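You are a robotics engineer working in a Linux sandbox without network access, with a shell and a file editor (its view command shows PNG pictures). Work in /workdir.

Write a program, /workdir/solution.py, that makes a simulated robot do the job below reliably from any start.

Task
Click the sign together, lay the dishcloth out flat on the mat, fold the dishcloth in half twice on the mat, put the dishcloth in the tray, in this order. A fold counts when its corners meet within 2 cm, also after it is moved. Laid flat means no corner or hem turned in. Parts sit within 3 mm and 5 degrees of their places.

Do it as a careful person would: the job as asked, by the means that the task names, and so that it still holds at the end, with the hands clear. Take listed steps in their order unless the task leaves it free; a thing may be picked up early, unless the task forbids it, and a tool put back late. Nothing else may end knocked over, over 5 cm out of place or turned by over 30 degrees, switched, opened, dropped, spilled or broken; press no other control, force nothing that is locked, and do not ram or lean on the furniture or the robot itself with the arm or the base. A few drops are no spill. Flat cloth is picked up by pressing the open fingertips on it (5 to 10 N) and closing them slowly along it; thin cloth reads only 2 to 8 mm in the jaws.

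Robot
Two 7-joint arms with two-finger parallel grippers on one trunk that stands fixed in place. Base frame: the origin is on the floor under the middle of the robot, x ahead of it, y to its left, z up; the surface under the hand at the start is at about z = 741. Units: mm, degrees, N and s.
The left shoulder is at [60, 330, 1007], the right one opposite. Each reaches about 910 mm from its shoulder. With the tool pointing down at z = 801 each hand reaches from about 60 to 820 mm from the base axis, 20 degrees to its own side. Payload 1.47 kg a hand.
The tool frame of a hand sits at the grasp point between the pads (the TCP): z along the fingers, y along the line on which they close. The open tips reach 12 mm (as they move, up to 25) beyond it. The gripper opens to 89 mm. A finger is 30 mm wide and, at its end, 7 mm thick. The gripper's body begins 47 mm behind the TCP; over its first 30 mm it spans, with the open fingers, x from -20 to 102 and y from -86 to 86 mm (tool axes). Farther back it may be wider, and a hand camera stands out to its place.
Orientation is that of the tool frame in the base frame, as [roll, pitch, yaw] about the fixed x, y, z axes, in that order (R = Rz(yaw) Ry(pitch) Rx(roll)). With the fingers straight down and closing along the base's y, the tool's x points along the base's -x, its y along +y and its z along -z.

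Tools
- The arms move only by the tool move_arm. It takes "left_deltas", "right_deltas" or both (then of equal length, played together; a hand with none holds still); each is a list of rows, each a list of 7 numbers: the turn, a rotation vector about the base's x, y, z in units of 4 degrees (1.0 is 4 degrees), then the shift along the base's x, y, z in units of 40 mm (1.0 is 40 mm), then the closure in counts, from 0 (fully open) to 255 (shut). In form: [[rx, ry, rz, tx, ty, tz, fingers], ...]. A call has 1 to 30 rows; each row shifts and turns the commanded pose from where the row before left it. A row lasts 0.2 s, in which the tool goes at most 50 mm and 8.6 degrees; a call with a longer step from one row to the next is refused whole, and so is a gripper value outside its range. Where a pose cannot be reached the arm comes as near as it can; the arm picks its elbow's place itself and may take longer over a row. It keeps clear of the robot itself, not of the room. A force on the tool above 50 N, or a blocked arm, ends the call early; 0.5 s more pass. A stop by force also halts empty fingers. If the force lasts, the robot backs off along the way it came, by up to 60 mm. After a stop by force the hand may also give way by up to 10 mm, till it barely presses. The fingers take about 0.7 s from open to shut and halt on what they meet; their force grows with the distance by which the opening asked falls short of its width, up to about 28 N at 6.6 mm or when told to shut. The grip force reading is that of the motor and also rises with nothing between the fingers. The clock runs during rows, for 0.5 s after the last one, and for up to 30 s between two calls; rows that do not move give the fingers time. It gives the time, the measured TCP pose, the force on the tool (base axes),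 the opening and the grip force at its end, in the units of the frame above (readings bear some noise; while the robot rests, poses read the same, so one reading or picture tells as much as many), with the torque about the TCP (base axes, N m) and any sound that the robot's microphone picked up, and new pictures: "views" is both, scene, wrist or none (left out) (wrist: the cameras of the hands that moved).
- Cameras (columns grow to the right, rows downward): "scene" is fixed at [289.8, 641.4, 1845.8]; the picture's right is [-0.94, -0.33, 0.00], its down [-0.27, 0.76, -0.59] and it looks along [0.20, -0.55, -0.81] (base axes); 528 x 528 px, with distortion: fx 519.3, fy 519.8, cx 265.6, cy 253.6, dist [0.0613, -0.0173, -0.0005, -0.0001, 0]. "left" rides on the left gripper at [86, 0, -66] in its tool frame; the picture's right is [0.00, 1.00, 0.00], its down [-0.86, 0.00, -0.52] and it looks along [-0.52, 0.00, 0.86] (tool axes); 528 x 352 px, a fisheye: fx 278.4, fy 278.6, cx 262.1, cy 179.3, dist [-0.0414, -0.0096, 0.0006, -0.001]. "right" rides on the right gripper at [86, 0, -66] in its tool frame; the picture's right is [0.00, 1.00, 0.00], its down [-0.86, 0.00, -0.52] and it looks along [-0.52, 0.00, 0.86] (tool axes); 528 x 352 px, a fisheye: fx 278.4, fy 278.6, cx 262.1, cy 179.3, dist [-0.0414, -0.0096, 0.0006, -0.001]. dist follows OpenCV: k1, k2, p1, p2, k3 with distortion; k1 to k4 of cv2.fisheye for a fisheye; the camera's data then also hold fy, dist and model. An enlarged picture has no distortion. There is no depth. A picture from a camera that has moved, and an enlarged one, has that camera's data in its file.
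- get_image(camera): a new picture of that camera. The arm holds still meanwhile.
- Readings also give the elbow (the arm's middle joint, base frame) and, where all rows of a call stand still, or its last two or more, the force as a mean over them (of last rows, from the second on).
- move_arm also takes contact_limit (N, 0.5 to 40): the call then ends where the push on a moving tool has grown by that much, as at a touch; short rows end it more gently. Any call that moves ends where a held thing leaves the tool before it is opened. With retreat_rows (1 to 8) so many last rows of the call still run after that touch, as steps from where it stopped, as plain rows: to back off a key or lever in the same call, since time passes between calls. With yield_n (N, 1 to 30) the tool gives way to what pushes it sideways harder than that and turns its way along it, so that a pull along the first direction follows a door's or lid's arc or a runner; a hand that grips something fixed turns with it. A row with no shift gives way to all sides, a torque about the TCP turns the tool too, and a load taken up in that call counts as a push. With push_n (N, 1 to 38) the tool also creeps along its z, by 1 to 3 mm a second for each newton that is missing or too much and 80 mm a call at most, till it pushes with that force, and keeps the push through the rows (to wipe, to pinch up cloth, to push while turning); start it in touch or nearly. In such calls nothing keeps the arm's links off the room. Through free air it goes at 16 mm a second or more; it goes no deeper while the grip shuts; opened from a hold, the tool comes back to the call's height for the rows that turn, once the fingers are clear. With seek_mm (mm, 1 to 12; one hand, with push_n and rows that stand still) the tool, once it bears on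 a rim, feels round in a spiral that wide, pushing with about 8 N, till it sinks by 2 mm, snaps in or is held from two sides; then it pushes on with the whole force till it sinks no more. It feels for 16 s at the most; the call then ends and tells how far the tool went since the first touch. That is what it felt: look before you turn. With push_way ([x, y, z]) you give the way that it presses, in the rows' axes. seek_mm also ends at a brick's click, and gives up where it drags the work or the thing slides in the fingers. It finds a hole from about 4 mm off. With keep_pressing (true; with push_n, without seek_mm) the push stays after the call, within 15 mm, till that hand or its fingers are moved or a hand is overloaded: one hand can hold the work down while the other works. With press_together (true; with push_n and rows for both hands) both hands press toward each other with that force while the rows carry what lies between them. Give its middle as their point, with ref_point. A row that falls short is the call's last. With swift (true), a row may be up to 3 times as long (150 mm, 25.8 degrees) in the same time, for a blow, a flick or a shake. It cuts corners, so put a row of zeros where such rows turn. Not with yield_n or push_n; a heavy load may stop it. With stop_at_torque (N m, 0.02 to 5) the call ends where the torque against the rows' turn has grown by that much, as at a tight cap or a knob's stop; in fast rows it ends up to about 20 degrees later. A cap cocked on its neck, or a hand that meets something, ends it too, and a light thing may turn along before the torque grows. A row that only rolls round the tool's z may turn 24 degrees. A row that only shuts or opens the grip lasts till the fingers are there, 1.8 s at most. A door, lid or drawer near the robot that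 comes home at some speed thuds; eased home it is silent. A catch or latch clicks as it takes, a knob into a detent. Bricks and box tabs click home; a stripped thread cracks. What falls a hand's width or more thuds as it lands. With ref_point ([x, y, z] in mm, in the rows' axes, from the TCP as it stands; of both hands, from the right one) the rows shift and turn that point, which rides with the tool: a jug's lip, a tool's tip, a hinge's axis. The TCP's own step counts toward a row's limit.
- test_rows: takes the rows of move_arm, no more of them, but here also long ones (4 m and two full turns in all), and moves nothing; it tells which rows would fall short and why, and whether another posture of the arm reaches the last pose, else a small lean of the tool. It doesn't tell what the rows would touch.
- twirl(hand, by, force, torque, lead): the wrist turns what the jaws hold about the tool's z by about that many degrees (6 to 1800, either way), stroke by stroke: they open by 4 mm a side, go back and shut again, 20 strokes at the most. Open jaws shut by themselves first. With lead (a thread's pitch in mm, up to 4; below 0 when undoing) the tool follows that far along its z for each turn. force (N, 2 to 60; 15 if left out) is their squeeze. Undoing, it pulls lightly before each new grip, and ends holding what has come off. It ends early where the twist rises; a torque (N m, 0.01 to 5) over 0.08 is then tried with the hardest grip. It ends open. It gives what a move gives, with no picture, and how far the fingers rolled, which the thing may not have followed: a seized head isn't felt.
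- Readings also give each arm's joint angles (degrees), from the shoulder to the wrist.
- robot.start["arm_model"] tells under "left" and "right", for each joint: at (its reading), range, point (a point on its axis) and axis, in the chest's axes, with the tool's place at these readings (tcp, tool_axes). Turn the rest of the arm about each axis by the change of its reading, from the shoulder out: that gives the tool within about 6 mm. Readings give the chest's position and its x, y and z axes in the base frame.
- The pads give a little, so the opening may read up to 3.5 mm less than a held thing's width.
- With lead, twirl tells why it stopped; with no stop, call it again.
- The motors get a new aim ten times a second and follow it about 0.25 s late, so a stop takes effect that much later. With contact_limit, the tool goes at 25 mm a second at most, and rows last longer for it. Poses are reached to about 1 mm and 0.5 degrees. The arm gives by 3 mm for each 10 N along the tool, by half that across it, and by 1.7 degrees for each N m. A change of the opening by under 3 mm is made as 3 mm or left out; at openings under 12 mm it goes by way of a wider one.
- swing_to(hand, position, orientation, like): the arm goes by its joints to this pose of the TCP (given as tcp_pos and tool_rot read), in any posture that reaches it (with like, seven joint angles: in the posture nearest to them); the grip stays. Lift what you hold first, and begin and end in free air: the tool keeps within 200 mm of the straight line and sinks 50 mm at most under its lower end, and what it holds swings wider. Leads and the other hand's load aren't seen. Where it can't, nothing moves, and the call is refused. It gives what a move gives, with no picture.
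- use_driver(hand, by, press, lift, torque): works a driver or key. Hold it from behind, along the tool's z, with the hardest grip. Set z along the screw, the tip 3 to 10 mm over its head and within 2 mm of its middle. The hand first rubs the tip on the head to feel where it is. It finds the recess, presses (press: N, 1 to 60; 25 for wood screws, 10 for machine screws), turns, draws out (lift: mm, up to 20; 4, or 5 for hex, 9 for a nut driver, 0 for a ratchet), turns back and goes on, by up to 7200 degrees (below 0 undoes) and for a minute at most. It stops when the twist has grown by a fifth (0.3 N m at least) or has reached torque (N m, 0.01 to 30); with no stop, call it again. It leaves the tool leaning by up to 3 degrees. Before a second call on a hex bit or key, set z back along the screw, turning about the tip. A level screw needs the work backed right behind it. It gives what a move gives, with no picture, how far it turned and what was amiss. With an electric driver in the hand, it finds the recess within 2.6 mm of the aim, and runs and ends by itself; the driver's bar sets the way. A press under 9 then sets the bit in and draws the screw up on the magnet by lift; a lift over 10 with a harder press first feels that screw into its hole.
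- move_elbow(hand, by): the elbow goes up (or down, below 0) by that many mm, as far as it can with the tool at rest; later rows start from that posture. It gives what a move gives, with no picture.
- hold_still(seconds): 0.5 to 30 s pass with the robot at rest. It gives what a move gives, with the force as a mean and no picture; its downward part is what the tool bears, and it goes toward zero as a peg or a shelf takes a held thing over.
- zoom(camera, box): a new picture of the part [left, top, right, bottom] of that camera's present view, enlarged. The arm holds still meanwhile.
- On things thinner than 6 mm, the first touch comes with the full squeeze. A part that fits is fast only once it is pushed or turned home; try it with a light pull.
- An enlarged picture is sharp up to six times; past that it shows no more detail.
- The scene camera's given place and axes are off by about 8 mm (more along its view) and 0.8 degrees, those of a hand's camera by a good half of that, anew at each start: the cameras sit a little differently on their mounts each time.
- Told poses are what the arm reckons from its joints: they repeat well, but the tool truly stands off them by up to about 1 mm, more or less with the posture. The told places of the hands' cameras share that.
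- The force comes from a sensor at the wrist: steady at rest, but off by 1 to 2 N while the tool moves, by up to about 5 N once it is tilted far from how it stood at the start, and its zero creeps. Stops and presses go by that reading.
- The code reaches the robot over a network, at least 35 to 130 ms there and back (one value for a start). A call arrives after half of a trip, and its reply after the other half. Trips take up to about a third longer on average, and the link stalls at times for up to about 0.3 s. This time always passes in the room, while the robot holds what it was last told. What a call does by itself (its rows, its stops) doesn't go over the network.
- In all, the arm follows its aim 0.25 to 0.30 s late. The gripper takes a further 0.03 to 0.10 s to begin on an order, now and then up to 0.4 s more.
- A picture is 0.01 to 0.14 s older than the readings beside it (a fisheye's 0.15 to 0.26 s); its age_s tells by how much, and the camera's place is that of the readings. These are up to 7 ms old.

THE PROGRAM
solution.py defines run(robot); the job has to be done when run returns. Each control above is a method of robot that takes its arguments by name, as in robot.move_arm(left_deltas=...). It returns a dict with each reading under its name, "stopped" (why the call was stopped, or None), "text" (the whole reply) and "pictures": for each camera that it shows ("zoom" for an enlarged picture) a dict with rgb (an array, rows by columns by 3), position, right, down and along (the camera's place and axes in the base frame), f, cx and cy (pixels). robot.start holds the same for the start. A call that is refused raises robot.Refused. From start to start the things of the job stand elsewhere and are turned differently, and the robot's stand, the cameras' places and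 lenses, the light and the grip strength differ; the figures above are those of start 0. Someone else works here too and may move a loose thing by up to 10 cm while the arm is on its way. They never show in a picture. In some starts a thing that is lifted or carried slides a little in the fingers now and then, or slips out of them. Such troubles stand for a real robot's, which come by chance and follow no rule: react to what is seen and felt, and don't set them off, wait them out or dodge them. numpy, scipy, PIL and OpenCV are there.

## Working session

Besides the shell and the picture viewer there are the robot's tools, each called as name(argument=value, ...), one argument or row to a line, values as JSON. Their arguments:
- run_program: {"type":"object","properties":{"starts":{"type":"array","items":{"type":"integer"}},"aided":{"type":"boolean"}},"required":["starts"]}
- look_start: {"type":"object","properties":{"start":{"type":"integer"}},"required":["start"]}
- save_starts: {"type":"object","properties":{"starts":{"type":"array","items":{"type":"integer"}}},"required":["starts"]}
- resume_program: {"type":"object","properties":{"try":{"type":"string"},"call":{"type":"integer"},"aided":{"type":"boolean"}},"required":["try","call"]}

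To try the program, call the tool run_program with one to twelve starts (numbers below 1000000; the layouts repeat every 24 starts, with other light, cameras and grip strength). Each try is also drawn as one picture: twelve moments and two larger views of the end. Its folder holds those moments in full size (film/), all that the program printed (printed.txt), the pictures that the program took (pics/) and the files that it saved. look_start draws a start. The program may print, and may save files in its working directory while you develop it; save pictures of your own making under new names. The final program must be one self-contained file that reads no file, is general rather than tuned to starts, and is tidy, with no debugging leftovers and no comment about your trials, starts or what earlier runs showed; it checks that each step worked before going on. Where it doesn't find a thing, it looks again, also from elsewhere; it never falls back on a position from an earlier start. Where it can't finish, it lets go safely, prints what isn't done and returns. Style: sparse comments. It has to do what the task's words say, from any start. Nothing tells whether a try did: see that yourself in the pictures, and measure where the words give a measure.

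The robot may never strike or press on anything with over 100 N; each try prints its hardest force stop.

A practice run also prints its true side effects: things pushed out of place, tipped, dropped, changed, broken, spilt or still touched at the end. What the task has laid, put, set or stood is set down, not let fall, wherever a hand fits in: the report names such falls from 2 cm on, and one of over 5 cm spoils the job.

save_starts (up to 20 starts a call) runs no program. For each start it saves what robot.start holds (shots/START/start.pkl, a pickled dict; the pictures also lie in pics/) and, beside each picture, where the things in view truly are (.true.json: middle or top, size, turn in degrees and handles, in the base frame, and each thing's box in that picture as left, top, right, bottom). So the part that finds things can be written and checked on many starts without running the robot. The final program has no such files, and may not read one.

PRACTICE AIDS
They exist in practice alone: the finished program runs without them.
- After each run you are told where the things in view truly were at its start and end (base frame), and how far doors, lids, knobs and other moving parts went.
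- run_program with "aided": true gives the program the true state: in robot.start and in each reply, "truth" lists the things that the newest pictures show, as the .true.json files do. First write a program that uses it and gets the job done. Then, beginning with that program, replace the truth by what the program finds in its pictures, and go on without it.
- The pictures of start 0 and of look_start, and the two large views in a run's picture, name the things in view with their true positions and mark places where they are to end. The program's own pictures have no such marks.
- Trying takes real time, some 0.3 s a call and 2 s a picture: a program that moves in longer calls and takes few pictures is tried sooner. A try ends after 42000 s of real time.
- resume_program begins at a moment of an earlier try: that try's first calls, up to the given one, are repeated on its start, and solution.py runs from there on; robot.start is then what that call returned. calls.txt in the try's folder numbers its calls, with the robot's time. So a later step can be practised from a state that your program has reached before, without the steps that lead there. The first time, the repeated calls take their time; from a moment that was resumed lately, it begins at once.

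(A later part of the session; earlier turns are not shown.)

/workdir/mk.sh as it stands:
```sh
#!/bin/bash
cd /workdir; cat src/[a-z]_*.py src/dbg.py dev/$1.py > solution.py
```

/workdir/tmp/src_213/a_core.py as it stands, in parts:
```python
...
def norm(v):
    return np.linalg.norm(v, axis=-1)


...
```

```bash
cd /workdir; cat src/dbg.py | head -80
```

```text
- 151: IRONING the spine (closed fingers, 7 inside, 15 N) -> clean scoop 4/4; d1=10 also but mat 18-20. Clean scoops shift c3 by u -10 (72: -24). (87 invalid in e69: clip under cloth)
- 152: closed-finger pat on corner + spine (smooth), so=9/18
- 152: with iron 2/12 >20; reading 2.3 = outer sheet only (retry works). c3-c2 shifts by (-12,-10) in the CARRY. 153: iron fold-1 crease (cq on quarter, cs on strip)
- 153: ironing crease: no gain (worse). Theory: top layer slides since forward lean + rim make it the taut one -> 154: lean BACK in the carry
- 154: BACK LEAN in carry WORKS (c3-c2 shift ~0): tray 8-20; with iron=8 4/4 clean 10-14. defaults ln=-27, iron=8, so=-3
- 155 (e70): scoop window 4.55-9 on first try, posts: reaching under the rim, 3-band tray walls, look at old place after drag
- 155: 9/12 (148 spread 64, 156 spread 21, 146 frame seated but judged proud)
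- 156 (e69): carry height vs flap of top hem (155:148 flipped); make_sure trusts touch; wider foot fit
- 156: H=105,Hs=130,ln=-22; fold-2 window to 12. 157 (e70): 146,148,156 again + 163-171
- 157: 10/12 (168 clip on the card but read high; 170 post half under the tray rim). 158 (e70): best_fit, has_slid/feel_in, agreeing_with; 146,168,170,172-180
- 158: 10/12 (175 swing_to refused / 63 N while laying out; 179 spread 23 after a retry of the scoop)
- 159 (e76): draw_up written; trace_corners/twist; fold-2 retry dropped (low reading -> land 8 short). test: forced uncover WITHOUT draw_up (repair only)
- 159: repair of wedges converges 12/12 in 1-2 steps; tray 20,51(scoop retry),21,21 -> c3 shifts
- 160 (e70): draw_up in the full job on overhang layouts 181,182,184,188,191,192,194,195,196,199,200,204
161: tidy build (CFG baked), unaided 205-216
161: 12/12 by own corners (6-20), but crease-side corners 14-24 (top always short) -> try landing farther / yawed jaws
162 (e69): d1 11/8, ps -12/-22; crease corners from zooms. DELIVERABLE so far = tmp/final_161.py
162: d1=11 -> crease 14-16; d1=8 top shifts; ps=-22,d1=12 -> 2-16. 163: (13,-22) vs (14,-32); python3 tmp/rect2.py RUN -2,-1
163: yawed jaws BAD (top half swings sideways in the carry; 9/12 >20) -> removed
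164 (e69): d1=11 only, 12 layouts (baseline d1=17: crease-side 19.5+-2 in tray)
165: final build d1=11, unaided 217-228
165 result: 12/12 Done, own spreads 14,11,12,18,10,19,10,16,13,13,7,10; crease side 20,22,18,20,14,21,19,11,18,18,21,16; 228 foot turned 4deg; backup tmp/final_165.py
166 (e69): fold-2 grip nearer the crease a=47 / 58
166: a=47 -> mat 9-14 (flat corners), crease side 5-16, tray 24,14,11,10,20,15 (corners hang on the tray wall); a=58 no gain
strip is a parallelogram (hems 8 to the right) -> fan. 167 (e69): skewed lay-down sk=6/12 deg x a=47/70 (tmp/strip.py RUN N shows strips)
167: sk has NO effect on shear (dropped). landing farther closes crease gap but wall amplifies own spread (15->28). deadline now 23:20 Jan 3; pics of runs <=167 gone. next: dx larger

# ======== development only
import pickle, time
np.set_printoptions(precision=2, suppress=True, linewidth=200)
LOG = []; CAP=1300; VERBOSE=False
_call = Rig.call
def _logged(self, control, **a):
    if len(LOG)>CAP: raise Hopeless("call cap")
    r = _call(self, control, **a); LOG.append(r)
    if r.get('stopped') and 'contact_limit' not in a and 'left the tool' not in r['stopped']:
        dbg2('STOP', r['stopped'][:150], *[(s[0], r[s+'_tcp_pos'], r[s+'_tool_rot'], r[s+'_ft_force'], r[s+'_wrist_torque'], np.round(r[s+'_joint angles']).tolist()) for s in ('left','right')])
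    return r
Rig.call = _logged
def show(h, tag=''):
    r = h.rig.reading; s = h.side
    extra = ' / '.join(l for l in r['text'].split('\n') if l and not l.startswith(('left_', 'right_', 'chest', 'time', 'left joints', 'right joints')))
    print(tag, '#%d' % len(LOG), 't', r['time'], s[0], r[s + '_tcp_pos'], r[s + '_tool_rot'], 'F', r[s + '_ft_force'], 'T', r[s + '_wrist_torque'], 'w', r[s + '_gripper_width'], 'q', np.round(r[s + '_joint angles']).astype(int).tolist(), extra)
def truth(rig, name, say=True):
    for r in LOG[::-1] + [rig.robot.start]:
        t = [t for t in r.get('truth') or [] if t['name'] == name]
        if t:
            if say: print('  T', name, [(k.get('centre', k.get('top')), k.get('yaw'), k.get('tilt'), k.get('foot_top_z')) for k in t])
            return t
def dzoom(h, P, size):
    p, R = h.p, h.R
    Q = np.array([[0, 1, 0], [-.8567, 0, -.5158], [-.5158, 0, .8567]]) @ (R.T @ (P - p) - [86, 0, -66])
    r = np.hypot(Q[0], Q[1]) + 1e-9; th = np.arctan2(r, Q[2]); d = th * (1 - .0414 * th ** 2)
    u = 278 * d * Q[:2] / r + [264, 176]; hw = min(174, size / 2 / norm(Q) * 278); u = np.clip(u, hw, [528 - hw, 352 - hw])
    return h.rig.call('zoom', camera=h.side, box=[int(u[0] - hw), int(u[1] - hw), int(u[0] + hw), int(u[1] + hw)])['pictures']['zoom']
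def dlook(P, yaw, elev, dist):
    R = tool(yaw, 90 - elev + 31)
    return np.array(P) - R @ [-.5158, 0, .8567] * dist - R @ [86, 0, -66], R
def nextcfg():
    import fcntl; lock=open('/workdir/dev/lock','w'); fcntl.flock(lock,fcntl.LOCK_EX)
    L = open('/workdir/dev/cfgs.txt').read().strip().split('\n'); open('/workdir/dev/cfgs.txt', 'w').write('\n'.join(L[1:]) + '\n'); print('CFG', L[0]); return eval('dict(%s)' % L[0])
def true_part(t):
    cls={'sign foot':Foot,'sign post':Post,'card frame':Frame,'offer card':Card,'header clip':Clip}[t['name']]
    R=turn(Z,t['yaw'])
    if cls is Post and t['tilt']>45: R=R@turn(Y,90)
    if cls is Card: R=R@turn(X,-t['tilt'])
    q=cls(np.zeros(3),R); q.place(np.array(t['centre'],float)-R[:,2]*q.height/2,R)
    if cls in (Foot,Frame) and q.p[2]<745: q.place(at(q.p,TABLE),R)
    return q
def true_scene(rig,T):
    M=np.array(T['mat'][0]['top']); F=at(M+[225,100,0],740)
    rig.parts=[Foot(F,turn(Z,-90))]+[true_part(t) for n in ('sign post','card frame','offer card','header clip') for t in T[n]]
    c=T['offer card'][0]; rig.fixtures['block']=[Box(at(np.array(c['centre'])-heading(c['yaw']+90)*1.5,TABLE+10),turn(Z,c['yaw']),(76,28,20))]
    t=T['show tray'][0]; rig.tray=Box(at(t['top'],772),turn(Z,t['yaw']+90),(412,280,64)); rig.fixtures['tray']=walls(rig.tray)
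    t=T['leaflet'][0] if 'leaflet' in T else dict(centre=F+[185,30,0],yaw=-90)
    c=np.array(t['centre'],float); R=turn(Z,t['yaw'])
    rig.fixtures['leaflet']=[Box(at(c,873)+R@[0,s*46,0],R@turn(X,s*19),(420,10,282)) for s in (1,-1)]
    return M
_measure=measure; SHOTS=[]; KEEP=False; KEEP_HUNT=True; MUTE=None
def measure(rig,part,views,*a,**k):
    p0,R0=part.centre,part.R; before=part.pose; s=_measure(rig,part,views,*a,**k)
    if KEEP: pickle.dump(dict(name=part.name,before=before,after=part.pose,held=bool(part.holder),a=a,k=k,screens=[(b.centre,b.R,b.half*2) for b in screens(rig,part)],views=[({**v.picture,'rgb':cv2.imencode('.png',v.picture['rgb'])[1]},v.p,v.R,v.width,v.mount) for v in views]),open('m%03d.pkl'%len(SHOTS),'wb'))
    if MUTE is not None: MUTE.append(s)
    else: (dbg if s<.62 or norm(part.centre-p0)>3.5 else dbg2)('  meas m%d'%len(SHOTS),part.name,'sup %.2f'%s,part.centre.round(1),'d',(part.centre-p0).round(1),turn_between(R0,part.R).round(1))
    for v in views:
        im=(255*(v.rgb/255)**.7).astype(np.uint8); pts=np.vstack([outline(v,placed(m.look()[0],*m.pose),screens(rig,m),2)[0] for m in rig.parts if m.stands_on(part)])
        for u in v.project(pts): cv2.circle(im,tuple((u*8).round().astype(int).tolist()),11,(0,255,0),-1,shift=3)
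        cv2.putText(im,'%d %s %.2f'%(len(LOG),part.name,s),(5,30),0,1,(255,0,255),2); cv2.imwrite('m%03d.jpg'%len(SHOTS),im[...,::-1]); SHOTS.append(0)
    return s
def all_truth(rig):
    T={}
    for r in [rig.robot.start]+LOG:
        for t in r.get('truth') or []: T.setdefault(t['name'],{})[tuple(np.round(np.array(t.get('centre',t.get('top')))/30)) if 'post' in t['name'] else 0]=t
    return {k:list(v.values()) for k,v in T.items()}

def dbg2(*a): print('#%d'%len(LOG),*a,file=open('log.txt','a'))
def dbg(*a): dbg2(*a); QUIET or print('#%d'%len(LOG),*a)
QUIET=True
def _failed(self,*a):
    import traceback; dbg2('FAILED',*a,'<',' '.join(f.name for f in traceback.extract_stack()[-2:-7:-1])); Exception.__init__(self,*a)
Failed.__init__=_failed
_rec=recognise
def recognise(rig,part,eye):
    global MUTE
    MUTE=[]; ok=_rec(rig,part,eye); (dbg2 if ok else dbg)(' rec m%d'%len(SHOTS),part.name,ok,np.round(MUTE,2),part.centre.round()); MUTE=None
    return ok
```

```bash
cd /workdir; grep -n "CFG" src/*.py | head; cat fin.sh; cat tmp/c6.py; cat dev/e69.py; cat src/j_main.py; sed -n 80,200p src/dbg.py
```

```text
src/dbg.py:35:    L = open('/workdir/dev/cfgs.txt').read().strip().split('\n'); open('/workdir/dev/cfgs.txt', 'w').write('\n'.join(L[1:]) + '\n'); print('CFG', L[0]); return eval('dict(%s)' % L[0])
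src/dbg.py:96:    v=cloth.R[:,0]*np.sign(cloth.R[1,0]); u=np.cross(v,Z)*CFG['way']
src/dbg.py:126:CFG=dict(orun=8,sk=0,a=70,up=1,Hs=130,ln=-22,film=0,snap=0,hd=0,iron=8,w0=45,pn=6,bite=25,sh=3.5,zb=7,d1=10,pull=0,way=-1,H=105,dx=72,gx=65,px=530,al=12,v=12,so=-3)
src/dbg.py:131:    if not CFG['pics']: return
src/dbg.py:135:    if second or not CFG['trace']: return
src/dbg.py:137:    dbg2(tag,'hem %.1f'%d.mean(),fmt(d)); CFG.setdefault('hems',[]).append(round(d.mean(),1))
src/dbg.py:154:    if CFG.get('st'): rig.call('get_image',camera='right')
src/h_cloth.py:51:        across = self.edge(1, 1, sign * (self.size[0] / 2 - 35)) - CFG['a']
src/i_fold.py:114:    end = goal - along * (END_BITE + CFG['d1']) + Z * (16 + tip(0))
#!/bin/bash
# final build: src without dbg lines, CFG inlined
cd /workdir; python3 - <<'P'
import glob,re
s=''.join(open(f).read() for f in sorted(glob.glob('src/[a-z]_*.py')))
s=''.join(l for l in s.splitlines(True) if not l.rstrip().endswith('#dbg'))
CFG=eval(re.search(r"CFG=(dict\(.*\))",open('src/dbg.py').read())[1])
s=re.sub(r"CFG\['(\w+)'\]",lambda m:repr(CFG[m[1]]),s)
open('solution.py','w').write(s)
P
python3 -m pyflakes solution.py 2>/dev/null; grep -nE "dbg|CFG|report\(" solution.py
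import sys,glob
for d in sorted(glob.glob('/workdir/runs/%s_start*'%sys.argv[1])):
    L=[l.split()[1:] for l in open(d+'/log.txt')]
    g=lambda k:[w for w in L if w and w[0]==k]
    def t(f):
        try: return f()
        except (IndexError,ValueError,SyntaxError): return '-'
    Q=[w for w in g('quarter') if 'SPREAD' in w]; T=[w for w in g('tray') if 'SPREAD' in w]
    print(d.split('start')[-1],t(lambda:g('far')[-1][1][0]),'p'+t(lambda:g('top')[-1][1]),' '.join('%s/%s'%(w[1],w[2]) for w in g('scoop')),'Q',t(lambda:str(eval(Q[0][-3])[1:]).replace(' ','')),t(lambda:g('brushed')[0][2]),'N',t(lambda:str(eval(g('snug')[0][1])[1:]).replace(' ','')),t(lambda:g('snug')[0][2]),t(lambda:Q[1][-3]),t(lambda:Q[1][-1]),'S',t(lambda:g('s')[-1][1]),'T',t(lambda:T[0][-3]),t(lambda:T[0][-1]),t(lambda:T[-1][-1]),'w',*[w[1] for w in g('width')])
def run(robot):
    global QUIET; c=CFG; QUIET=True
    rig=recall(robot); keep(rig); rig.left_to_do=collections.defaultdict(int,{"putting the cloth in the tray":0})
    line=[l for l in open('/workdir/dev/cfgs.txt') if l.startswith(('%d '%rig.layout,'* '))][0].split(' ',1)[1].strip(); dbg2('CFG',line)
    c.update(eval('dict(%s)'%line))
    try: do_cloth(rig)
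    except (Failed,Hopeless) as why: print('FAILED',why); peek(rig,'end')


# ---------------------------------------------------------------- the job

def persist(rig, step, *arguments):
    """Runs a step, which begins by looking, until it has worked."""
    for attempt in range(3):
        try:
            return step(rig, attempt, *arguments)
        except Failed as why:
            print(f"Trying again: {why}.")
            back_off(rig)
    raise Hopeless("it failed three times")


def first_fold(rig, attempt):
    cloth = lay_out(rig, rig.mat[0] + Y * (0 if attempt else 350))
    rig.left_to_do.pop("laying the cloth out", None)
    with contextlib.suppress(Failed):
        see_tray(rig)
    place, yaw = strip_place(rig)
    dbg('place', fmt(place - rig.mat[0]), round(yaw)); ORDER[:] = [ORDER[i] for i in (1, 2, 3, 0)]  #dbg
    fold_lengthwise(rig, cloth, place, yaw)
    return place


def second_fold(rig, attempt, place):
    strip = see_cloth(rig, place, HALF)
    report(rig, strip, 'strip')  #dbg
    if not strip.is_neat(0.88 - 0.03 * attempt):
        raise Failed("the first fold is not neat")
    return fold_across(rig, strip)


def into_tray(rig, attempt, place):
    see_tray(rig)
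    if attempt:
        tighten(rig, see_cloth(rig, place, QUARTER))
    quarter = see_cloth(rig, place, QUARTER)
    report(rig, quarter, 'quarter'); rig.right.eye.zoom(quarter.p, 260)  #dbg
    if not quarter.is_neat(0.88 - 0.03 * attempt):
        raise Failed("the second fold is not neat")
    smooth(rig, quarter)
    quarter = see_cloth(rig, place, QUARTER)
    report(rig, quarter, 'quarter')  #dbg
    rig.left_to_do.pop("folding the cloth", None)
    put_away(rig, quarter, 25 + 3 * attempt)


def check_tray(rig, attempt):
    laid = Cloth(see_tray(rig), QUARTER)
    report(rig, laid, 'tray'); rig.right.eye.zoom(laid.p, 300)  #dbg
    if laid.match < 0.7:
        raise Hopeless("the cloth does not lie folded in the tray")


def withdraw(rig):
    """Sets down whatever is still held and takes the hands away."""
    for hand in rig.hands:
        with contextlib.suppress(Failed):
            if hand.held:
                put_aside(hand)
    for hand in rig.hands * 2:
        with contextlib.suppress(Failed):
            back_off(rig)
            hand.park()


def do_sign(rig):
    build_sign(rig)
    rig.left_to_do.pop("clicking the sign together")


def do_cloth(rig):
    place = persist(rig, first_fold)
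    place = persist(rig, second_fold, place)
    persist(rig, into_tray, place)
    persist(rig, check_tray)
    rig.left_to_do.pop("putting the cloth in the tray")


def run(robot):
    rig = Rig(robot)
    rig.left_to_do = dict.fromkeys(("clicking the sign together", "laying the cloth out", "folding the cloth", "putting the cloth in the tray"))
    try:
        survey(rig)
        do_sign(rig)
        keep(rig); sign_report(rig)  #dbg
        do_cloth(rig)
    except Exception as why:
        print(f"Stopped: {why}.")
    withdraw(rig)
    print(f"Not done: {'; '.join(rig.left_to_do)}." if rig.left_to_do else "Done.")
    return ok
def corners_true(rig,fresh=False):
    if fresh: rig.call('get_image',camera='scene')
    t=truth(rig,'dishcloth',False)
    return np.array(t[0]['own_corners'])[ORDER or [0,1,2,3]] if t else np.zeros((4,3))
def spread(C): return max(norm(a-c) for a in C for c in C)
def fmt(a): return str(np.round(a).astype(int).tolist()).replace(' ','')
ORDER=[]
def report(rig,cloth,tag):
    C=corners_true(rig,True); M=rig.mat[0]; head='%s m%.2f a%.2f yaw %.0f'%(tag,cloth.match,cloth.area/cloth.size.prod(),cloth.yaw)
    if not C.any(): return dbg(head)
    dbg2(tag,fmt(C-M))
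    if tag in ('open','cover'):
        C0=np.array(truth(rig,'dishcloth',False)[0]['own_corners']); ORDER[:]=[int(((C0-C0.mean(0))@d).argmax()) for d in ((-1,-1,0),(-1,1,0),(1,1,0),(1,-1,0))]
        err=max(min(norm(c[:2]-k[:2]) for k in cloth.corners) for c in C)
        return dbg(head,'at',fmt((cloth.p-M)[:2]),'warp %.0f err %.0f'%(cloth.warp,err),'w',fmt(cloth.widths))
    v=cloth.R[:,0]*np.sign(cloth.R[1,0]); u=np.cross(v,Z)*CFG['way']
    if tag=='strip': dbg('shear',fmt([(cloth.edge(0,s,45,15)-cloth.edge(0,s,-45,15))*141/90 for s in (1,-1)]))
    if tag=='strip': return dbg(head,'B-T left,right',fmt((C[0]-C[1])@np.array([u,v]).T),fmt((C[3]-C[2])@np.array([u,v]).T))
    dbg(head,fmt((C[[0,2,3]]-C[1])@np.array([u,v,Z]).T),'SPREAD %.0f'%spread(C))
def hung(rig,tag,u):
    C=corners_true(rig,True); w=[float(h.width) for h in rig.hands if h.opening==0]
    if not C.any(): return dbg(tag,w)
    if spread(C)>200: return dbg(tag,fmt((C[0]-C[1])@np.array([u,-Z]).T),fmt((C[3]-C[2])@np.array([u,-Z]).T),w)
    u=u*np.sign((truth(rig,'dishcloth',False)[0]['centre']-C.mean(0))@u); dbg(tag,fmt((C[[0,2,3]]-C[1])@np.array([u,-Z]).T),'S%.0f'%spread(C),w)
def recall(robot):
    p=[t for t in robot.start['truth'] if t['name']=='dishcloth'][0]['centre']
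    for n in range(24):
        for f in __import__('glob').glob('/workdir/shots/%d/pics/*.true.json'%n):
            j=__import__('json').load(open(f)); j=j if isinstance(j,list) else next(v for v in j.values() if isinstance(v,list))
            if any(t['name']=='dishcloth' and norm(np.subtract(t['centre'],p))<2.5 for t in j):
                rig=restore(robot,sorted(__import__('glob').glob('/workdir/states/%d.pkl'%(72+n)))[0]); fake_sign(rig); rig.layout=72+n; return rig
def keep(rig,name='state.pkl'):
    pickle.dump(dict(tray=(rig.tray.centre,rig.tray.R,rig.tray.half*2),mat=rig.mat,low=rig.low,high=rig.high,fixtures={k:[(b.centre,b.R,b.half*2) for b in v] for k,v in rig.fixtures.items()},parts=[(q.name,q.pose) for q in rig.parts],mounts=[h.eye.mount for h in rig.hands],offsets=[h.offsets for h in rig.hands],marks=[h.eye.landmark for h in rig.hands]),open(name,'wb'))
def restore(robot,path):
    st=pickle.load(open(path,'rb')); rig=Rig(robot); rig.mat,rig.low,rig.high=st['mat'],st['low'],st['high']
    rig.fixtures={k:[Box(*b) for b in v] for k,v in st['fixtures'].items()}
    if len(rig.fixtures['tray'])==1: rig.tray=rig.fixtures['tray'][0]
    else: rig.tray=Box(*st['tray'])
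    rig.fixtures['tray']=walls(rig.tray)
    rig.parts=[{'foot':Foot,'post':Post,'frame':Frame,'card':Card,'clip':Clip}[n](*pose) for n,pose in st['parts']]
    for h,m in zip(rig.hands,st['mounts']): h.eye.mount,h.eye.landmark=m,at(rig.parts[0].p,TABLE)
    for h,o,k in zip(rig.hands,st.get('offsets',()),st.get('marks',())): h.offsets,h.eye.landmark=o,k; h.aim_p,h.aim_R=h.p,h.R
    return rig
def fake_sign(rig):
    f=rig.all(Foot)[0]; rig.fixtures['sign']=[Box(f.p+Z*85,f.R,(96,22,170))]
CFG=dict(orun=8,sk=0,a=70,up=1,Hs=130,ln=-22,film=0,snap=0,hd=0,iron=8,w0=45,pn=6,bite=25,sh=3.5,zb=7,d1=10,pull=0,way=-1,H=105,dx=72,gx=65,px=530,al=12,v=12,so=-3)
def peek(rig,tag,zoom=None):
    C=corners_true(rig,True); dbg(tag,fmt(C-rig.mat[0]),'spread %.0f'%spread(C) if spread(C)<100 else '')
    return C
def shot(rig,tag):
    if not CFG['pics']: return
    peek(rig,tag); pic=LOG[-1]['pictures']['scene']; v=View(pic,Z,np.eye(3),0); u=v.project(at(rig.mat[0],800)); u=np.clip(u,110,418)
    rig.call('zoom',camera='scene',box=[int(k) for k in (*(u-110),*(u+110))])
def trace(rig,tag,way,second):
    if second or not CFG['trace']: return
    C=corners_true(rig,True); a,b=rig.left.p,rig.right.p; u=unit(at(a-b,0)); d=(C-(a+b)/2)@u
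    dbg2(tag,'hem %.1f'%d.mean(),fmt(d)); CFG.setdefault('hems',[]).append(round(d.mean(),1))
def scene_box(rig,P,hw):
    pic=[r for r in LOG if 'scene' in (r.get('pictures') or {})][-1]['pictures']['scene']; u=np.clip(View(pic,Z,np.eye(3),0).project(P),hw,528-hw)
    return [int(k) for k in (*(u-hw),*(u+hw))]
def laid(rig,tag,u,v):
    C=corners_true(rig,True)
    if not C.any(): return dbg(tag)
    dbg(tag,fmt((C[[0,2,3]]-C[1])@np.array([u,v,Z]).T),'y%.0f'%(C[1]-rig.mat[0])[1])
def QUIETLY(f,*a):
    global QUIET
    q,QUIET=QUIET,True; f(*a); QUIET=q
def sign_report(rig):
    T=rig.call('get_image',camera='scene').get('truth') or []
    f=[t for t in T if t['name']=='sign foot']
    if f: dbg('SIGN',*[t['name'].split()[-1]+fmt(np.subtract(t['centre'],at(f[0]['centre'],0))) for t in T if t['name'] in ('sign post','card frame','offer card','header clip')])
def where(rig,tag):
    C=corners_true(rig,True); dbg2(tag,fmt(C),fmt(rig.right.p),'%.0f'%bearing(rig.right.R[:,1]),fmt(rig.right.force))
    if CFG.get('st'): rig.call('get_image',camera='right')
```

```bash
cd /workdir; ls runs | tail -30; ls runs/213_start298 | head; tail -c 2500 runs/213_start298/printed.txt; df -h . | tail -1; nproc
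```

```text
211_start82
211_start85
211_start86
211_start89
211_start94
211_start95
212_start72
212_start74
212_start75
212_start76
212_start77
212_start80
212_start82
212_start83
212_start86
212_start91
212_start94
212_start95
213_start297
213_start298
213_start299
213_start300
213_start301
213_start302
213_start303
213_start304
213_start305
213_start306
213_start307
213_start308
calls.txt
film
film.png
pics
printed.txt
solution.py
Trying again: the post has been moved.
Done.
/dev/vda        252G   11G   71G  14% /
2
```

```bash
cd /workdir; for r in 209 211 212; do for d in runs/${r}_start*; do echo -n "${d#runs/} "; grep -h "^#[0-9]* strip m" $d/log.txt | tail -1 | awk '{printf "%s %s ", $(NF-1), $NF}'; grep -h " quarter m" $d/log.txt | tail -1 | awk '{printf "Q %s %s ", $(NF-2), $NF}'; grep -h " tray m" $d/log.txt | head -1 | awk '{printf "T %s %s", $(NF-2), $NF}'; echo; done; done; cat tmp/fv.py; cat tmp/rect2.py
```

```text
209_start72 [0,-3] [5,-4] Q [[0,-2,-2],[2,6,1],[1,-10,7]] 17 T [[-2,-6,-8],[-3,0,2],[-26,-32,-1]] 41
209_start76 [-1,-3] [4,-6] Q [[0,-3,-2],[-2,2,1],[-8,-3,3]] 9 T [[-1,-3,-3],[0,-2,2],[-5,-4,7]] 11
209_start77 [1,-5] [2,-7] Q [[1,-5,-2],[-3,-3,0],[-5,1,6]] 12 T [[-2,-6,-1],[-7,-14,3],[-8,-9,6]] 16
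209_start78 [0,-5] [5,-7] Q [[1,-5,-1],[-2,5,2],[-4,1,9]] 12 T [[-1,-4,-1],[4,-4,2],[2,-4,10]] 11
209_start79 [-1,-3] [6,-5] Q [[-2,-3,-1],[-2,4,1],[-3,4,11]] 14 T [[-3,-6,-1],[-1,-1,2],[-5,-3,14]] 16
209_start80 [1,-6] [5,-8] Q [[0,-5,-1],[-4,4,2],[-4,5,8]] 14 T [[-3,-8,-1],[-4,1,1],[-6,2,11]] 16
209_start82 [-1,-4] [4,-7] Q [[0,-4,-2],[0,9,1],[1,5,9]] 14 T [[-4,-11,-1],[-4,9,10],[-13,-6,12]] 23
209_start85 [-1,-4] [5,-6] Q [[0,-4,-1],[-1,4,2],[-4,4,6]] 12 T [[-4,-5,-1],[5,0,2],[0,-1,10]] 12
209_start86 [-1,-2] [4,-5] Q [[-1,-2,-1],[-2,11,1],[4,37,4]] 40 T [[-3,-5,-2],[3,14,-1],[9,37,13]] 46
209_start89 [-1,-4] [5,-6] Q [[0,-4,-2],[-1,5,1],[-1,1,9]] 12 T [[-2,-5,-2],[0,-3,2],[-4,-8,10]] 13
209_start94 [-1,-5] [5,-7] Q [[0,-6,-1],[1,-1,2],[1,4,6]] 12 T [[-1,-8,-2],[2,-6,1],[-4,-7,9]] 12
209_start95 [-1,-6] [5,-7] Q [[0,-5,-1],[-1,0,2],[2,1,7]] 10 T [[-1,-3,-6],[3,-2,1],[1,-2,4]] 10
211_start72 [10,-7] [6,-11] Q [[10,-7,-1],[3,-6,2],[3,-4,10]] 13 T [[8,-3,-6],[0,-9,-1],[-3,-9,11]] 22
211_start76 [1,-4] [4,-7] Q [[0,-4,-2],[-2,-2,0],[-2,4,5]] 11 T [[-2,-4,-1],[2,-3,2],[-3,-4,10]] 11
211_start77 [0,-5] [5,-7] Q [[0,-5,-2],[0,0,1],[-1,-3,7]] 9 T [[-2,-6,-2],[0,-10,2],[-3,-10,9]] 14
211_start78 [-1,-6] [5,-7] Q [[0,-5,-1],[1,3,2],[1,0,11]] 13 T [[-1,-5,-2],[2,-4,1],[0,-4,9]] 11
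211_start79 [-2,-2] [3,-6] Q [[-2,-3,-1],[-1,2,1],[-3,4,11]] 14 T [[-3,-1,-3],[-1,-6,1],[-2,-4,13]] 16
211_start80 [-2,-5] [5,-8] Q [[0,-6,-1],[-3,0,2],[-4,3,7]] 12 T [[-1,-4,-1],[3,0,2],[-1,-2,10]] 11
211_start82 [-1,-6] [5,-8] Q [[0,-6,-1],[-1,2,2],[-2,4,8]] 13 T [[-1,-3,-5],[5,0,2],[1,-2,8]] 13
211_start85 [-1,-4] [5,-6] Q [[-1,-4,-1],[0,5,1],[-3,4,12]] 15 T [[-5,-9,-2],[-3,2,1],[-4,4,11]] 18
211_start86 [-2,-5] [5,-7] Q [[-1,-5,-1],[0,4,1],[-1,5,8]] 14 T [[-3,-5,-1],[5,1,2],[0,1,9]] 12
211_start89 [-1,-3] [5,-6] Q [[-1,-3,-1],[-2,6,2],[-2,2,10]] 12 T [[-1,-4,-1],[1,-4,2],[0,-3,10]] 11
211_start94 [-2,-6] [3,-7] Q [[-1,-6,-1],[4,0,1],[3,3,9]] 14 T [[-1,-7,-1],[6,-1,2],[-1,-5,10]] 11
211_start95 [-1,-6] [5,-6] Q [[-1,-7,-1],[-1,0,2],[-2,3,8]] 13 T [[0,-4,-6],[5,0,1],[2,-2,8]] 14
212_start72 [0,-3] [6,-5] Q [[1,-4,-2],[5,3,1],[7,-2,9]] 13 T [[-2,-6,-5],[3,-2,1],[-3,-6,8]] 13
212_start74 [-1,-5] [6,-6] Q [[-1,-4,-1],[2,6,1],[0,0,13]] 15 T [[-2,-4,-3],[7,-1,1],[6,-4,13]] 18
212_start75 [-1,-4] [5,-7] Q [[0,-4,-1],[2,2,1],[-1,3,12]] 15 T [[-3,-4,-5],[5,-1,1],[1,0,5]] 11
212_start76 [1,-1] [4,-6] Q [[1,-2,-2],[-3,-4,0],[-3,-2,3]] 6 T [[-2,-3,-1],[-3,-7,2],[-7,-7,6]] 12
212_start77 [-2,-5] [4,-7] Q [[-1,-7,-1],[0,0,2],[2,-3,10]] 12 T [[-2,-6,-6],[2,-7,0],[-3,-9,6]] 13
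212_start80 [2,-8] [6,-7] Q [[1,-7,-1],[-1,2,2],[-5,3,7]] 14 T [[-3,-8,-4],[0,1,1],[-5,-2,6]] 12
212_start82 [-3,-4] [4,-7] Q [[-2,-5,-1],[1,6,1],[-2,2,13]] 16 T [[-3,-4,-2],[6,-1,2],[3,-5,13]] 16
212_start83 [-1,-2] [6,-7] Q [[-2,-2,-1],[2,6,1],[4,1,12]] 14 T [[-2,-2,-4],[7,0,1],[5,-8,13]] 19
212_start86 [-2,-3] [5,-5] Q [[-2,-4,-1],[-2,5,1],[-4,-1,8]] 10 T [[-2,-5,-1],[0,0,2],[-6,-3,12]] 14
212_start91 [-2,-4] [5,-9] Q [[-2,-4,-1],[0,5,1],[0,2,10]] 13 T [[-3,-5,-3],[-2,-2,1],[-3,-1,8]] 12
212_start94 [1,-5] [5,-6] Q [[1,-5,-2],[8,2,1],[12,-8,8]] 16 T [[-1,-5,-7],[8,-2,0],[7,-7,8]] 17
212_start95 [0,-7] [5,-8] Q [[0,-7,-1],[-3,0,2],[-3,2,8]] 13 T [[0,-4,-2],[3,-4,2],[1,-3,10]] 12
import sys,glob,cv2,numpy as np
run,idx,out=sys.argv[1],[int(i) for i in sys.argv[2].split(',')],sys.argv[3]
ims=[]
for d in sorted(glob.glob('/workdir/runs/%s_start*'%run)):
    fs=sorted(f for f in glob.glob(d+'/pics/*.png') if 'zoom' not in f and 'scene' not in f)
    for i in idx:
        im=cv2.imread(fs[i])[:300,64:464]; im=np.uint8(255*(im/255)**.8).copy()
        cv2.putText(im,d.split('start')[-1]+' '+fs[i].split('/')[-1][:-4],(5,18),0,.55,(255,0,255),2); ims.append(im)
while len(ims)%4: ims.append(ims[0]*0)
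cv2.imwrite(out,np.vstack([np.hstack(ims[i:i+4]) for i in range(0,len(ims),4)]))
from lib import *
import sys
run=sys.argv[1]; which=[int(k) for k in sys.argv[2].split(',')]; ims=[]
for k in which:
  for d in sorted(glob.glob('/workdir/runs/%s_start*'%run)):
    f=sorted(glob.glob(d+'/pics/*zoom.png'))[k]
    v=picview(f,np.zeros(6)); r,g,b=np.log(cv2.GaussianBlur(v.rgb,(0,0),1)+4).transpose(2,0,1); red=(r-g)>np.percentile(r-g,10)+0.4
    m=largest(cv2.morphologyEx(np.uint8(red),cv2.MORPH_CLOSE,np.ones((75,75))))
    P=v.onto(np.argwhere(m)[:,::-1],752); c=P.mean(0); S=2.0
    (_,_,a)=cv2.minAreaRect(np.float32(P[::7,:2])); a=wrap(a,90); A=turn(Z,a)
    us,vs=np.meshgrid(95-np.arange(190*S)/S,125-np.arange(64*S)/S,indexing='ij')
    Q=np.dstack([us,vs,us*0])@A.T+at(c,755 if k==-1 else 748)
    im=cv2.remap(v.rgb,np.float32(v.project(Q)),None,cv2.INTER_CUBIC).clip(0,255); im=(255*(im/255)**.75).astype(np.uint8).copy()
    cv2.line(im,(5,372),(5+int(20*S),372),(0,0,255),3); cv2.putText(im,d.split('start')[-1],(5,20),0,.7,(255,0,255),2); ims.append(im)
save('a.png',ims,12,1536)
```

```bash
cd /workdir/tmp; python3 fv.py 213 -3 b.png 2>&1 | tail -3; ls -la b.png
```

```text
-rw-r--r-- 1 agent agent 1986654 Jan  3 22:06 b.png
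```

View /workdir/tmp/b.png

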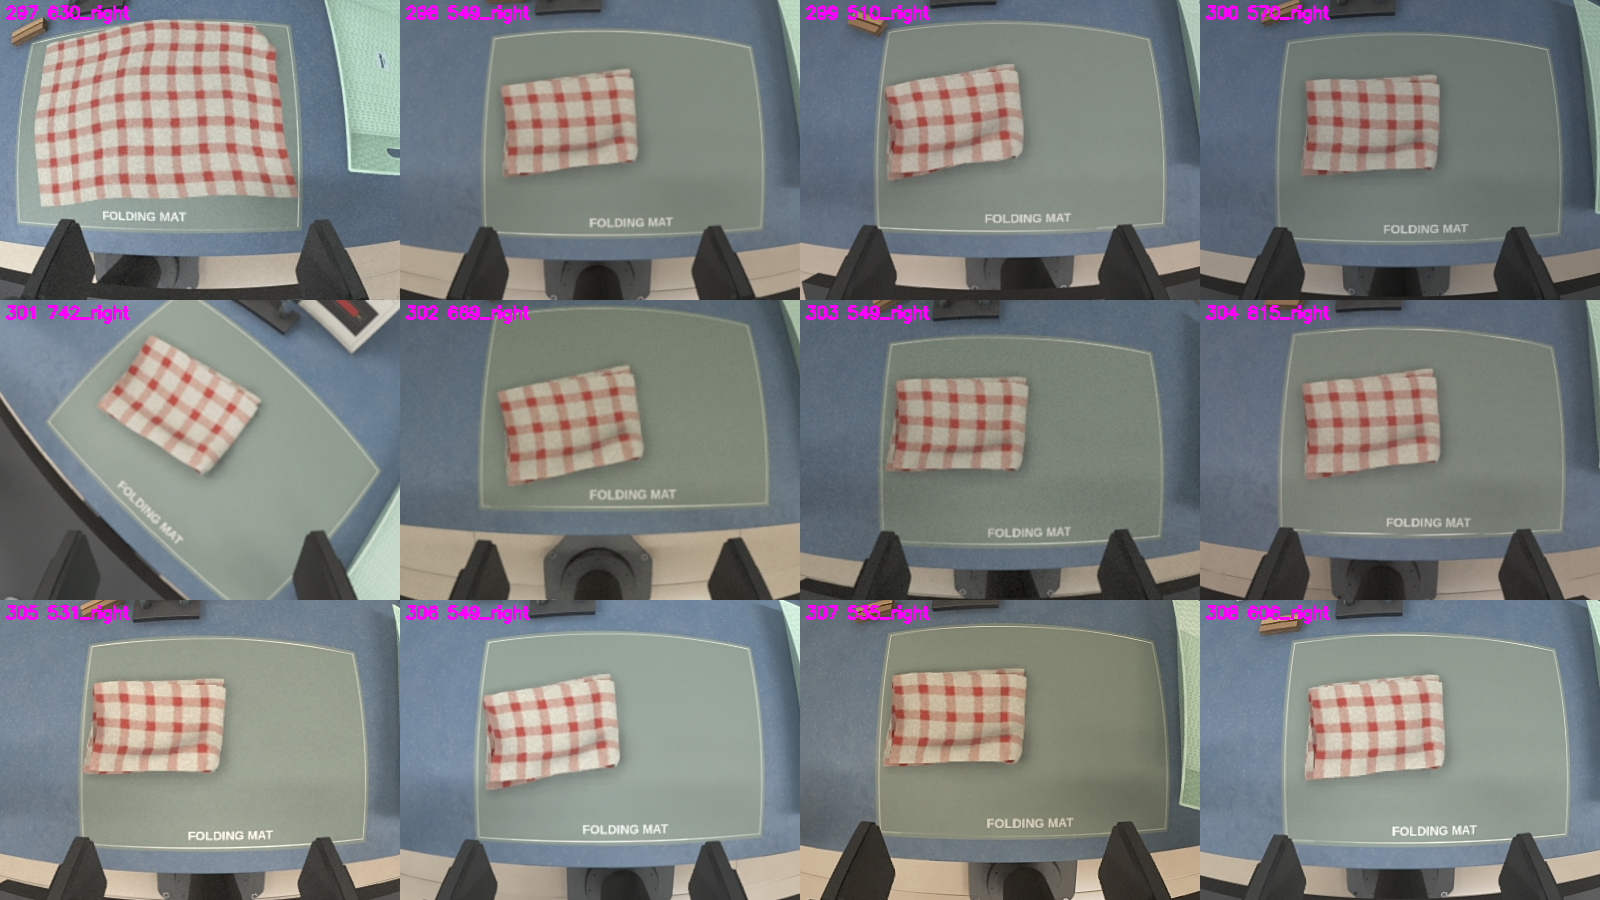

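```bash
cd /workdir; cat > tmp/bal.py <<'E'
import glob,numpy as np,sys
np.set_printoptions(precision=1,suppress=True,linewidth=200)
Q=[];T=[];O=[];S=[]
for r in sys.argv[1:]:
  for d in sorted(glob.glob('/workdir/runs/%s_start*'%r)):
    L=[l.split()[1:] for l in open(d+'/log.txt')]
    g=lambda k:[w for w in L if w and w[0]==k]
    try:
        q=[w for w in g('quarter') if 'SPREAD' in w][-1]; t=[w for w in g('tray') if 'SPREAD' in w][0]
    except IndexError: continue
    if int(t[-1])>30: continue
    Q.append([[0,0,0]]+eval(q[-3])); T.append([[0,0,0]]+eval(t[-3]))
    O.append(eval([w for w in g('open') if len(w)==2][-1][1])); S.append(eval(g('shear')[-1][1]))
Q,T,O=map(lambda a:np.array(a,float),(Q,T,O))
print(len(Q),'Q mean',Q.mean(0)[1:].tolist().__repr__()[:0],Q.mean(0)[1:].ravel(),'sd',Q.std(0)[1:].ravel())
print('T mean',T.mean(0)[1:].ravel(),'sd',T.std(0)[1:].ravel()); print('shear',np.mean(S,0),np.std(S,0))
sp=lambda A:np.linalg.norm(A[:,:,None]-A[:,None],axis=-1).max((1,2))
for dv in range(0,8):
    d=np.zeros((4,3)); d[2:,1]=dv
    a,b=sp(Q+d),sp(T+d); print(dv,'mat %.1f max %.1f n>19 %d'%(a.mean(),a.max(),(a>19).sum()),'tray %.1f max %.1f n>19 %d'%(b.mean(),b.max(),(b>19).sum()))
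D=np.linalg.norm(O[:,:,None,:2]-O[:,None,:,:2],axis=-1); print(D.mean(0)); print(D.std(0)); print(O.mean(0))
E
python3 tmp/bal.py 209 211 212
```

```text
34 Q mean  [-0.1 -4.7 -1.3 -0.2  2.2  1.3 -0.9  1.3  8.6] sd [2.  1.4 0.4 2.5 3.2 0.6 3.7 3.  2.5]
T mean [-1.7 -5.  -2.7  1.7 -2.4  1.7 -1.8 -4.   9.4] sd [2.  2.  1.9 3.6 4.  1.6 4.1 3.3 2.5]
shear [ 6.1 13.4] [3.5 2.5]
0 mat 12.8 max 16.5 n>19 0 tray 13.9 max 22.8 n>19 3
1 mat 13.3 max 16.1 n>19 0 tray 14.0 max 23.7 n>19 4
2 mat 13.8 max 16.6 n>19 0 tray 14.1 max 24.6 n>19 3
3 mat 14.4 max 17.2 n>19 0 tray 14.3 max 25.5 n>19 3
4 mat 15.1 max 17.8 n>19 0 tray 14.6 max 26.4 n>19 3
5 mat 15.8 max 18.5 n>19 0 tray 15.0 max 27.3 n>19 4
6 mat 16.5 max 19.2 n>19 3 tray 15.4 max 28.2 n>19 4
7 mat 17.3 max 20.2 n>19 10 tray 15.8 max 29.2 n>19 5
[[  0.  302.  486.8 378.6]
 [302.    0.  378.4 488.6]
 [486.8 378.4   0.  299.1]
 [378.6 488.6 299.1   0. ]]
[[ 0.  45.9  2.1 46.4]
 [45.9  0.  46.3  3.3]
 [ 2.1 46.3  0.  46.2]
 [46.4  3.3 46.2  0. ]]
[[  83.6 -201.8    1. ]
 [-147.4 -128.6    1. ]
 [ -91.4  200.8    1.2]
 [ 137.1  128.4    1. ]]
```

```bash
cd /workdir; echo '* d1=6' > dev/cfgs.txt; ./mk.sh e69; ls runs/213_start297/pics | tr '\n' ' ' | tail -c 1200; grep -n "" runs/213_start297/calls.txt | sed -n '385,445p' | cut -c1-110
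```

```text
son 272_zoom.png 281_zoom.json 281_zoom.png 282_zoom.json 282_zoom.png 283_zoom.json 283_zoom.png 284_zoom.json 284_zoom.png 317_zoom.json 317_zoom.png 324_zoom.json 324_zoom.png 337_zoom.json 337_zoom.png 338_zoom.json 338_zoom.png 339_zoom.json 339_zoom.png 340_zoom.json 340_zoom.png 341_zoom.json 341_zoom.png 342_zoom.json 342_zoom.png 360_zoom.json 360_zoom.png 368_zoom.json 368_zoom.png 381_zoom.json 381_zoom.png 382_zoom.json 382_zoom.png 383_zoom.json 383_zoom.png 384_zoom.json 384_zoom.png 385_zoom.json 385_zoom.png 386_zoom.json 386_zoom.png 414_zoom.json 414_zoom.png 420_left.json 420_left.png 426_right.json 426_right.png 441_left.json 441_left.png 447_right.json 447_right.png 463_left.json 463_left.png 469_right.json 469_right.png 487_left.json 487_left.png 493_right.json 493_right.png 509_left.json 509_left.png 515_right.json 515_right.png 531_left.json 531_left.png 537_right.json 537_right.png 553_left.json 553_left.png 559_right.json 559_right.png 575_left.json 575_left.png 581_right.json 581_right.png 598_left.json 598_left.png 604_right.json 604_right.png 624_left.json 624_left.png 630_right.json 630_right.png 646_left.json 646_left.png 652_right.json 652_right.png 385:385 563.5 s swing_to
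386:386 565.0 s move_arm
387:387 566.6 s move_arm
388:388 573.8 s move_arm
389:389 577.0 s move_arm
390:390 578.7 s move_arm
391:391 581.4 s swing_to
392:392 582.6 s move_arm
393:393 584.2 s swing_to
394:394 585.5 s hold_still
395:395 585.6 s get_image
396:396 587.5 s swing_to
397:397 590.1 s swing_to
398:398 591.3 s move_arm
399:399 593.5 s swing_to
400:400 594.8 s hold_still
401:401 594.8 s get_image
402:402 598.7 s swing_to
403:403 600.7 s move_arm
404:404 603.0 s swing_to
405:405 605.5 s swing_to
406:406 607.5 s move_arm
407:407 609.2 s swing_to
408:408 611.6 s move_arm
409:409 613.2 s move_arm
410:410 615.4 s move_arm
411:411 617.1 s move_arm
412:412 619.7 s swing_to
413:413 621.0 s move_arm
414:414 624.6 s swing_to
415:415 625.9 s hold_still
416:416 626.0 s get_image
417:417 628.6 s swing_to
418:418 630.5 s swing_to
419:419 632.5 s move_arm
420:420 634.6 s swing_to
421:421 636.0 s hold_still
422:422 636.0 s get_image
423:423 639.5 s swing_to
424:424 641.5 s move_arm
425:425 642.5 s swing_to
426:426 645.2 s swing_to
427:427 648.0 s swing_to
428:428 649.8 s swing_to
429:429 651.0 s move_arm
430:430 652.9 s swing_to
431:431 655.3 s move_arm
432:432 656.9 s move_arm
433:433 659.0 s move_arm
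434:434 660.8 s move_arm
435:435 663.3 s swing_to
436:436 664.5 s move_arm
437:437 666.6 s swing_to
438:438 667.9 s hold_still
439:439 668.0 s get_image
440:440 670.6 s swing_to
441:441 673.3 s swing_to
442:442 675.3 s move_arm
443:443 677.4 s swing_to
444:444 678.8 s hold_still
445:445 678.8 s get_image
```

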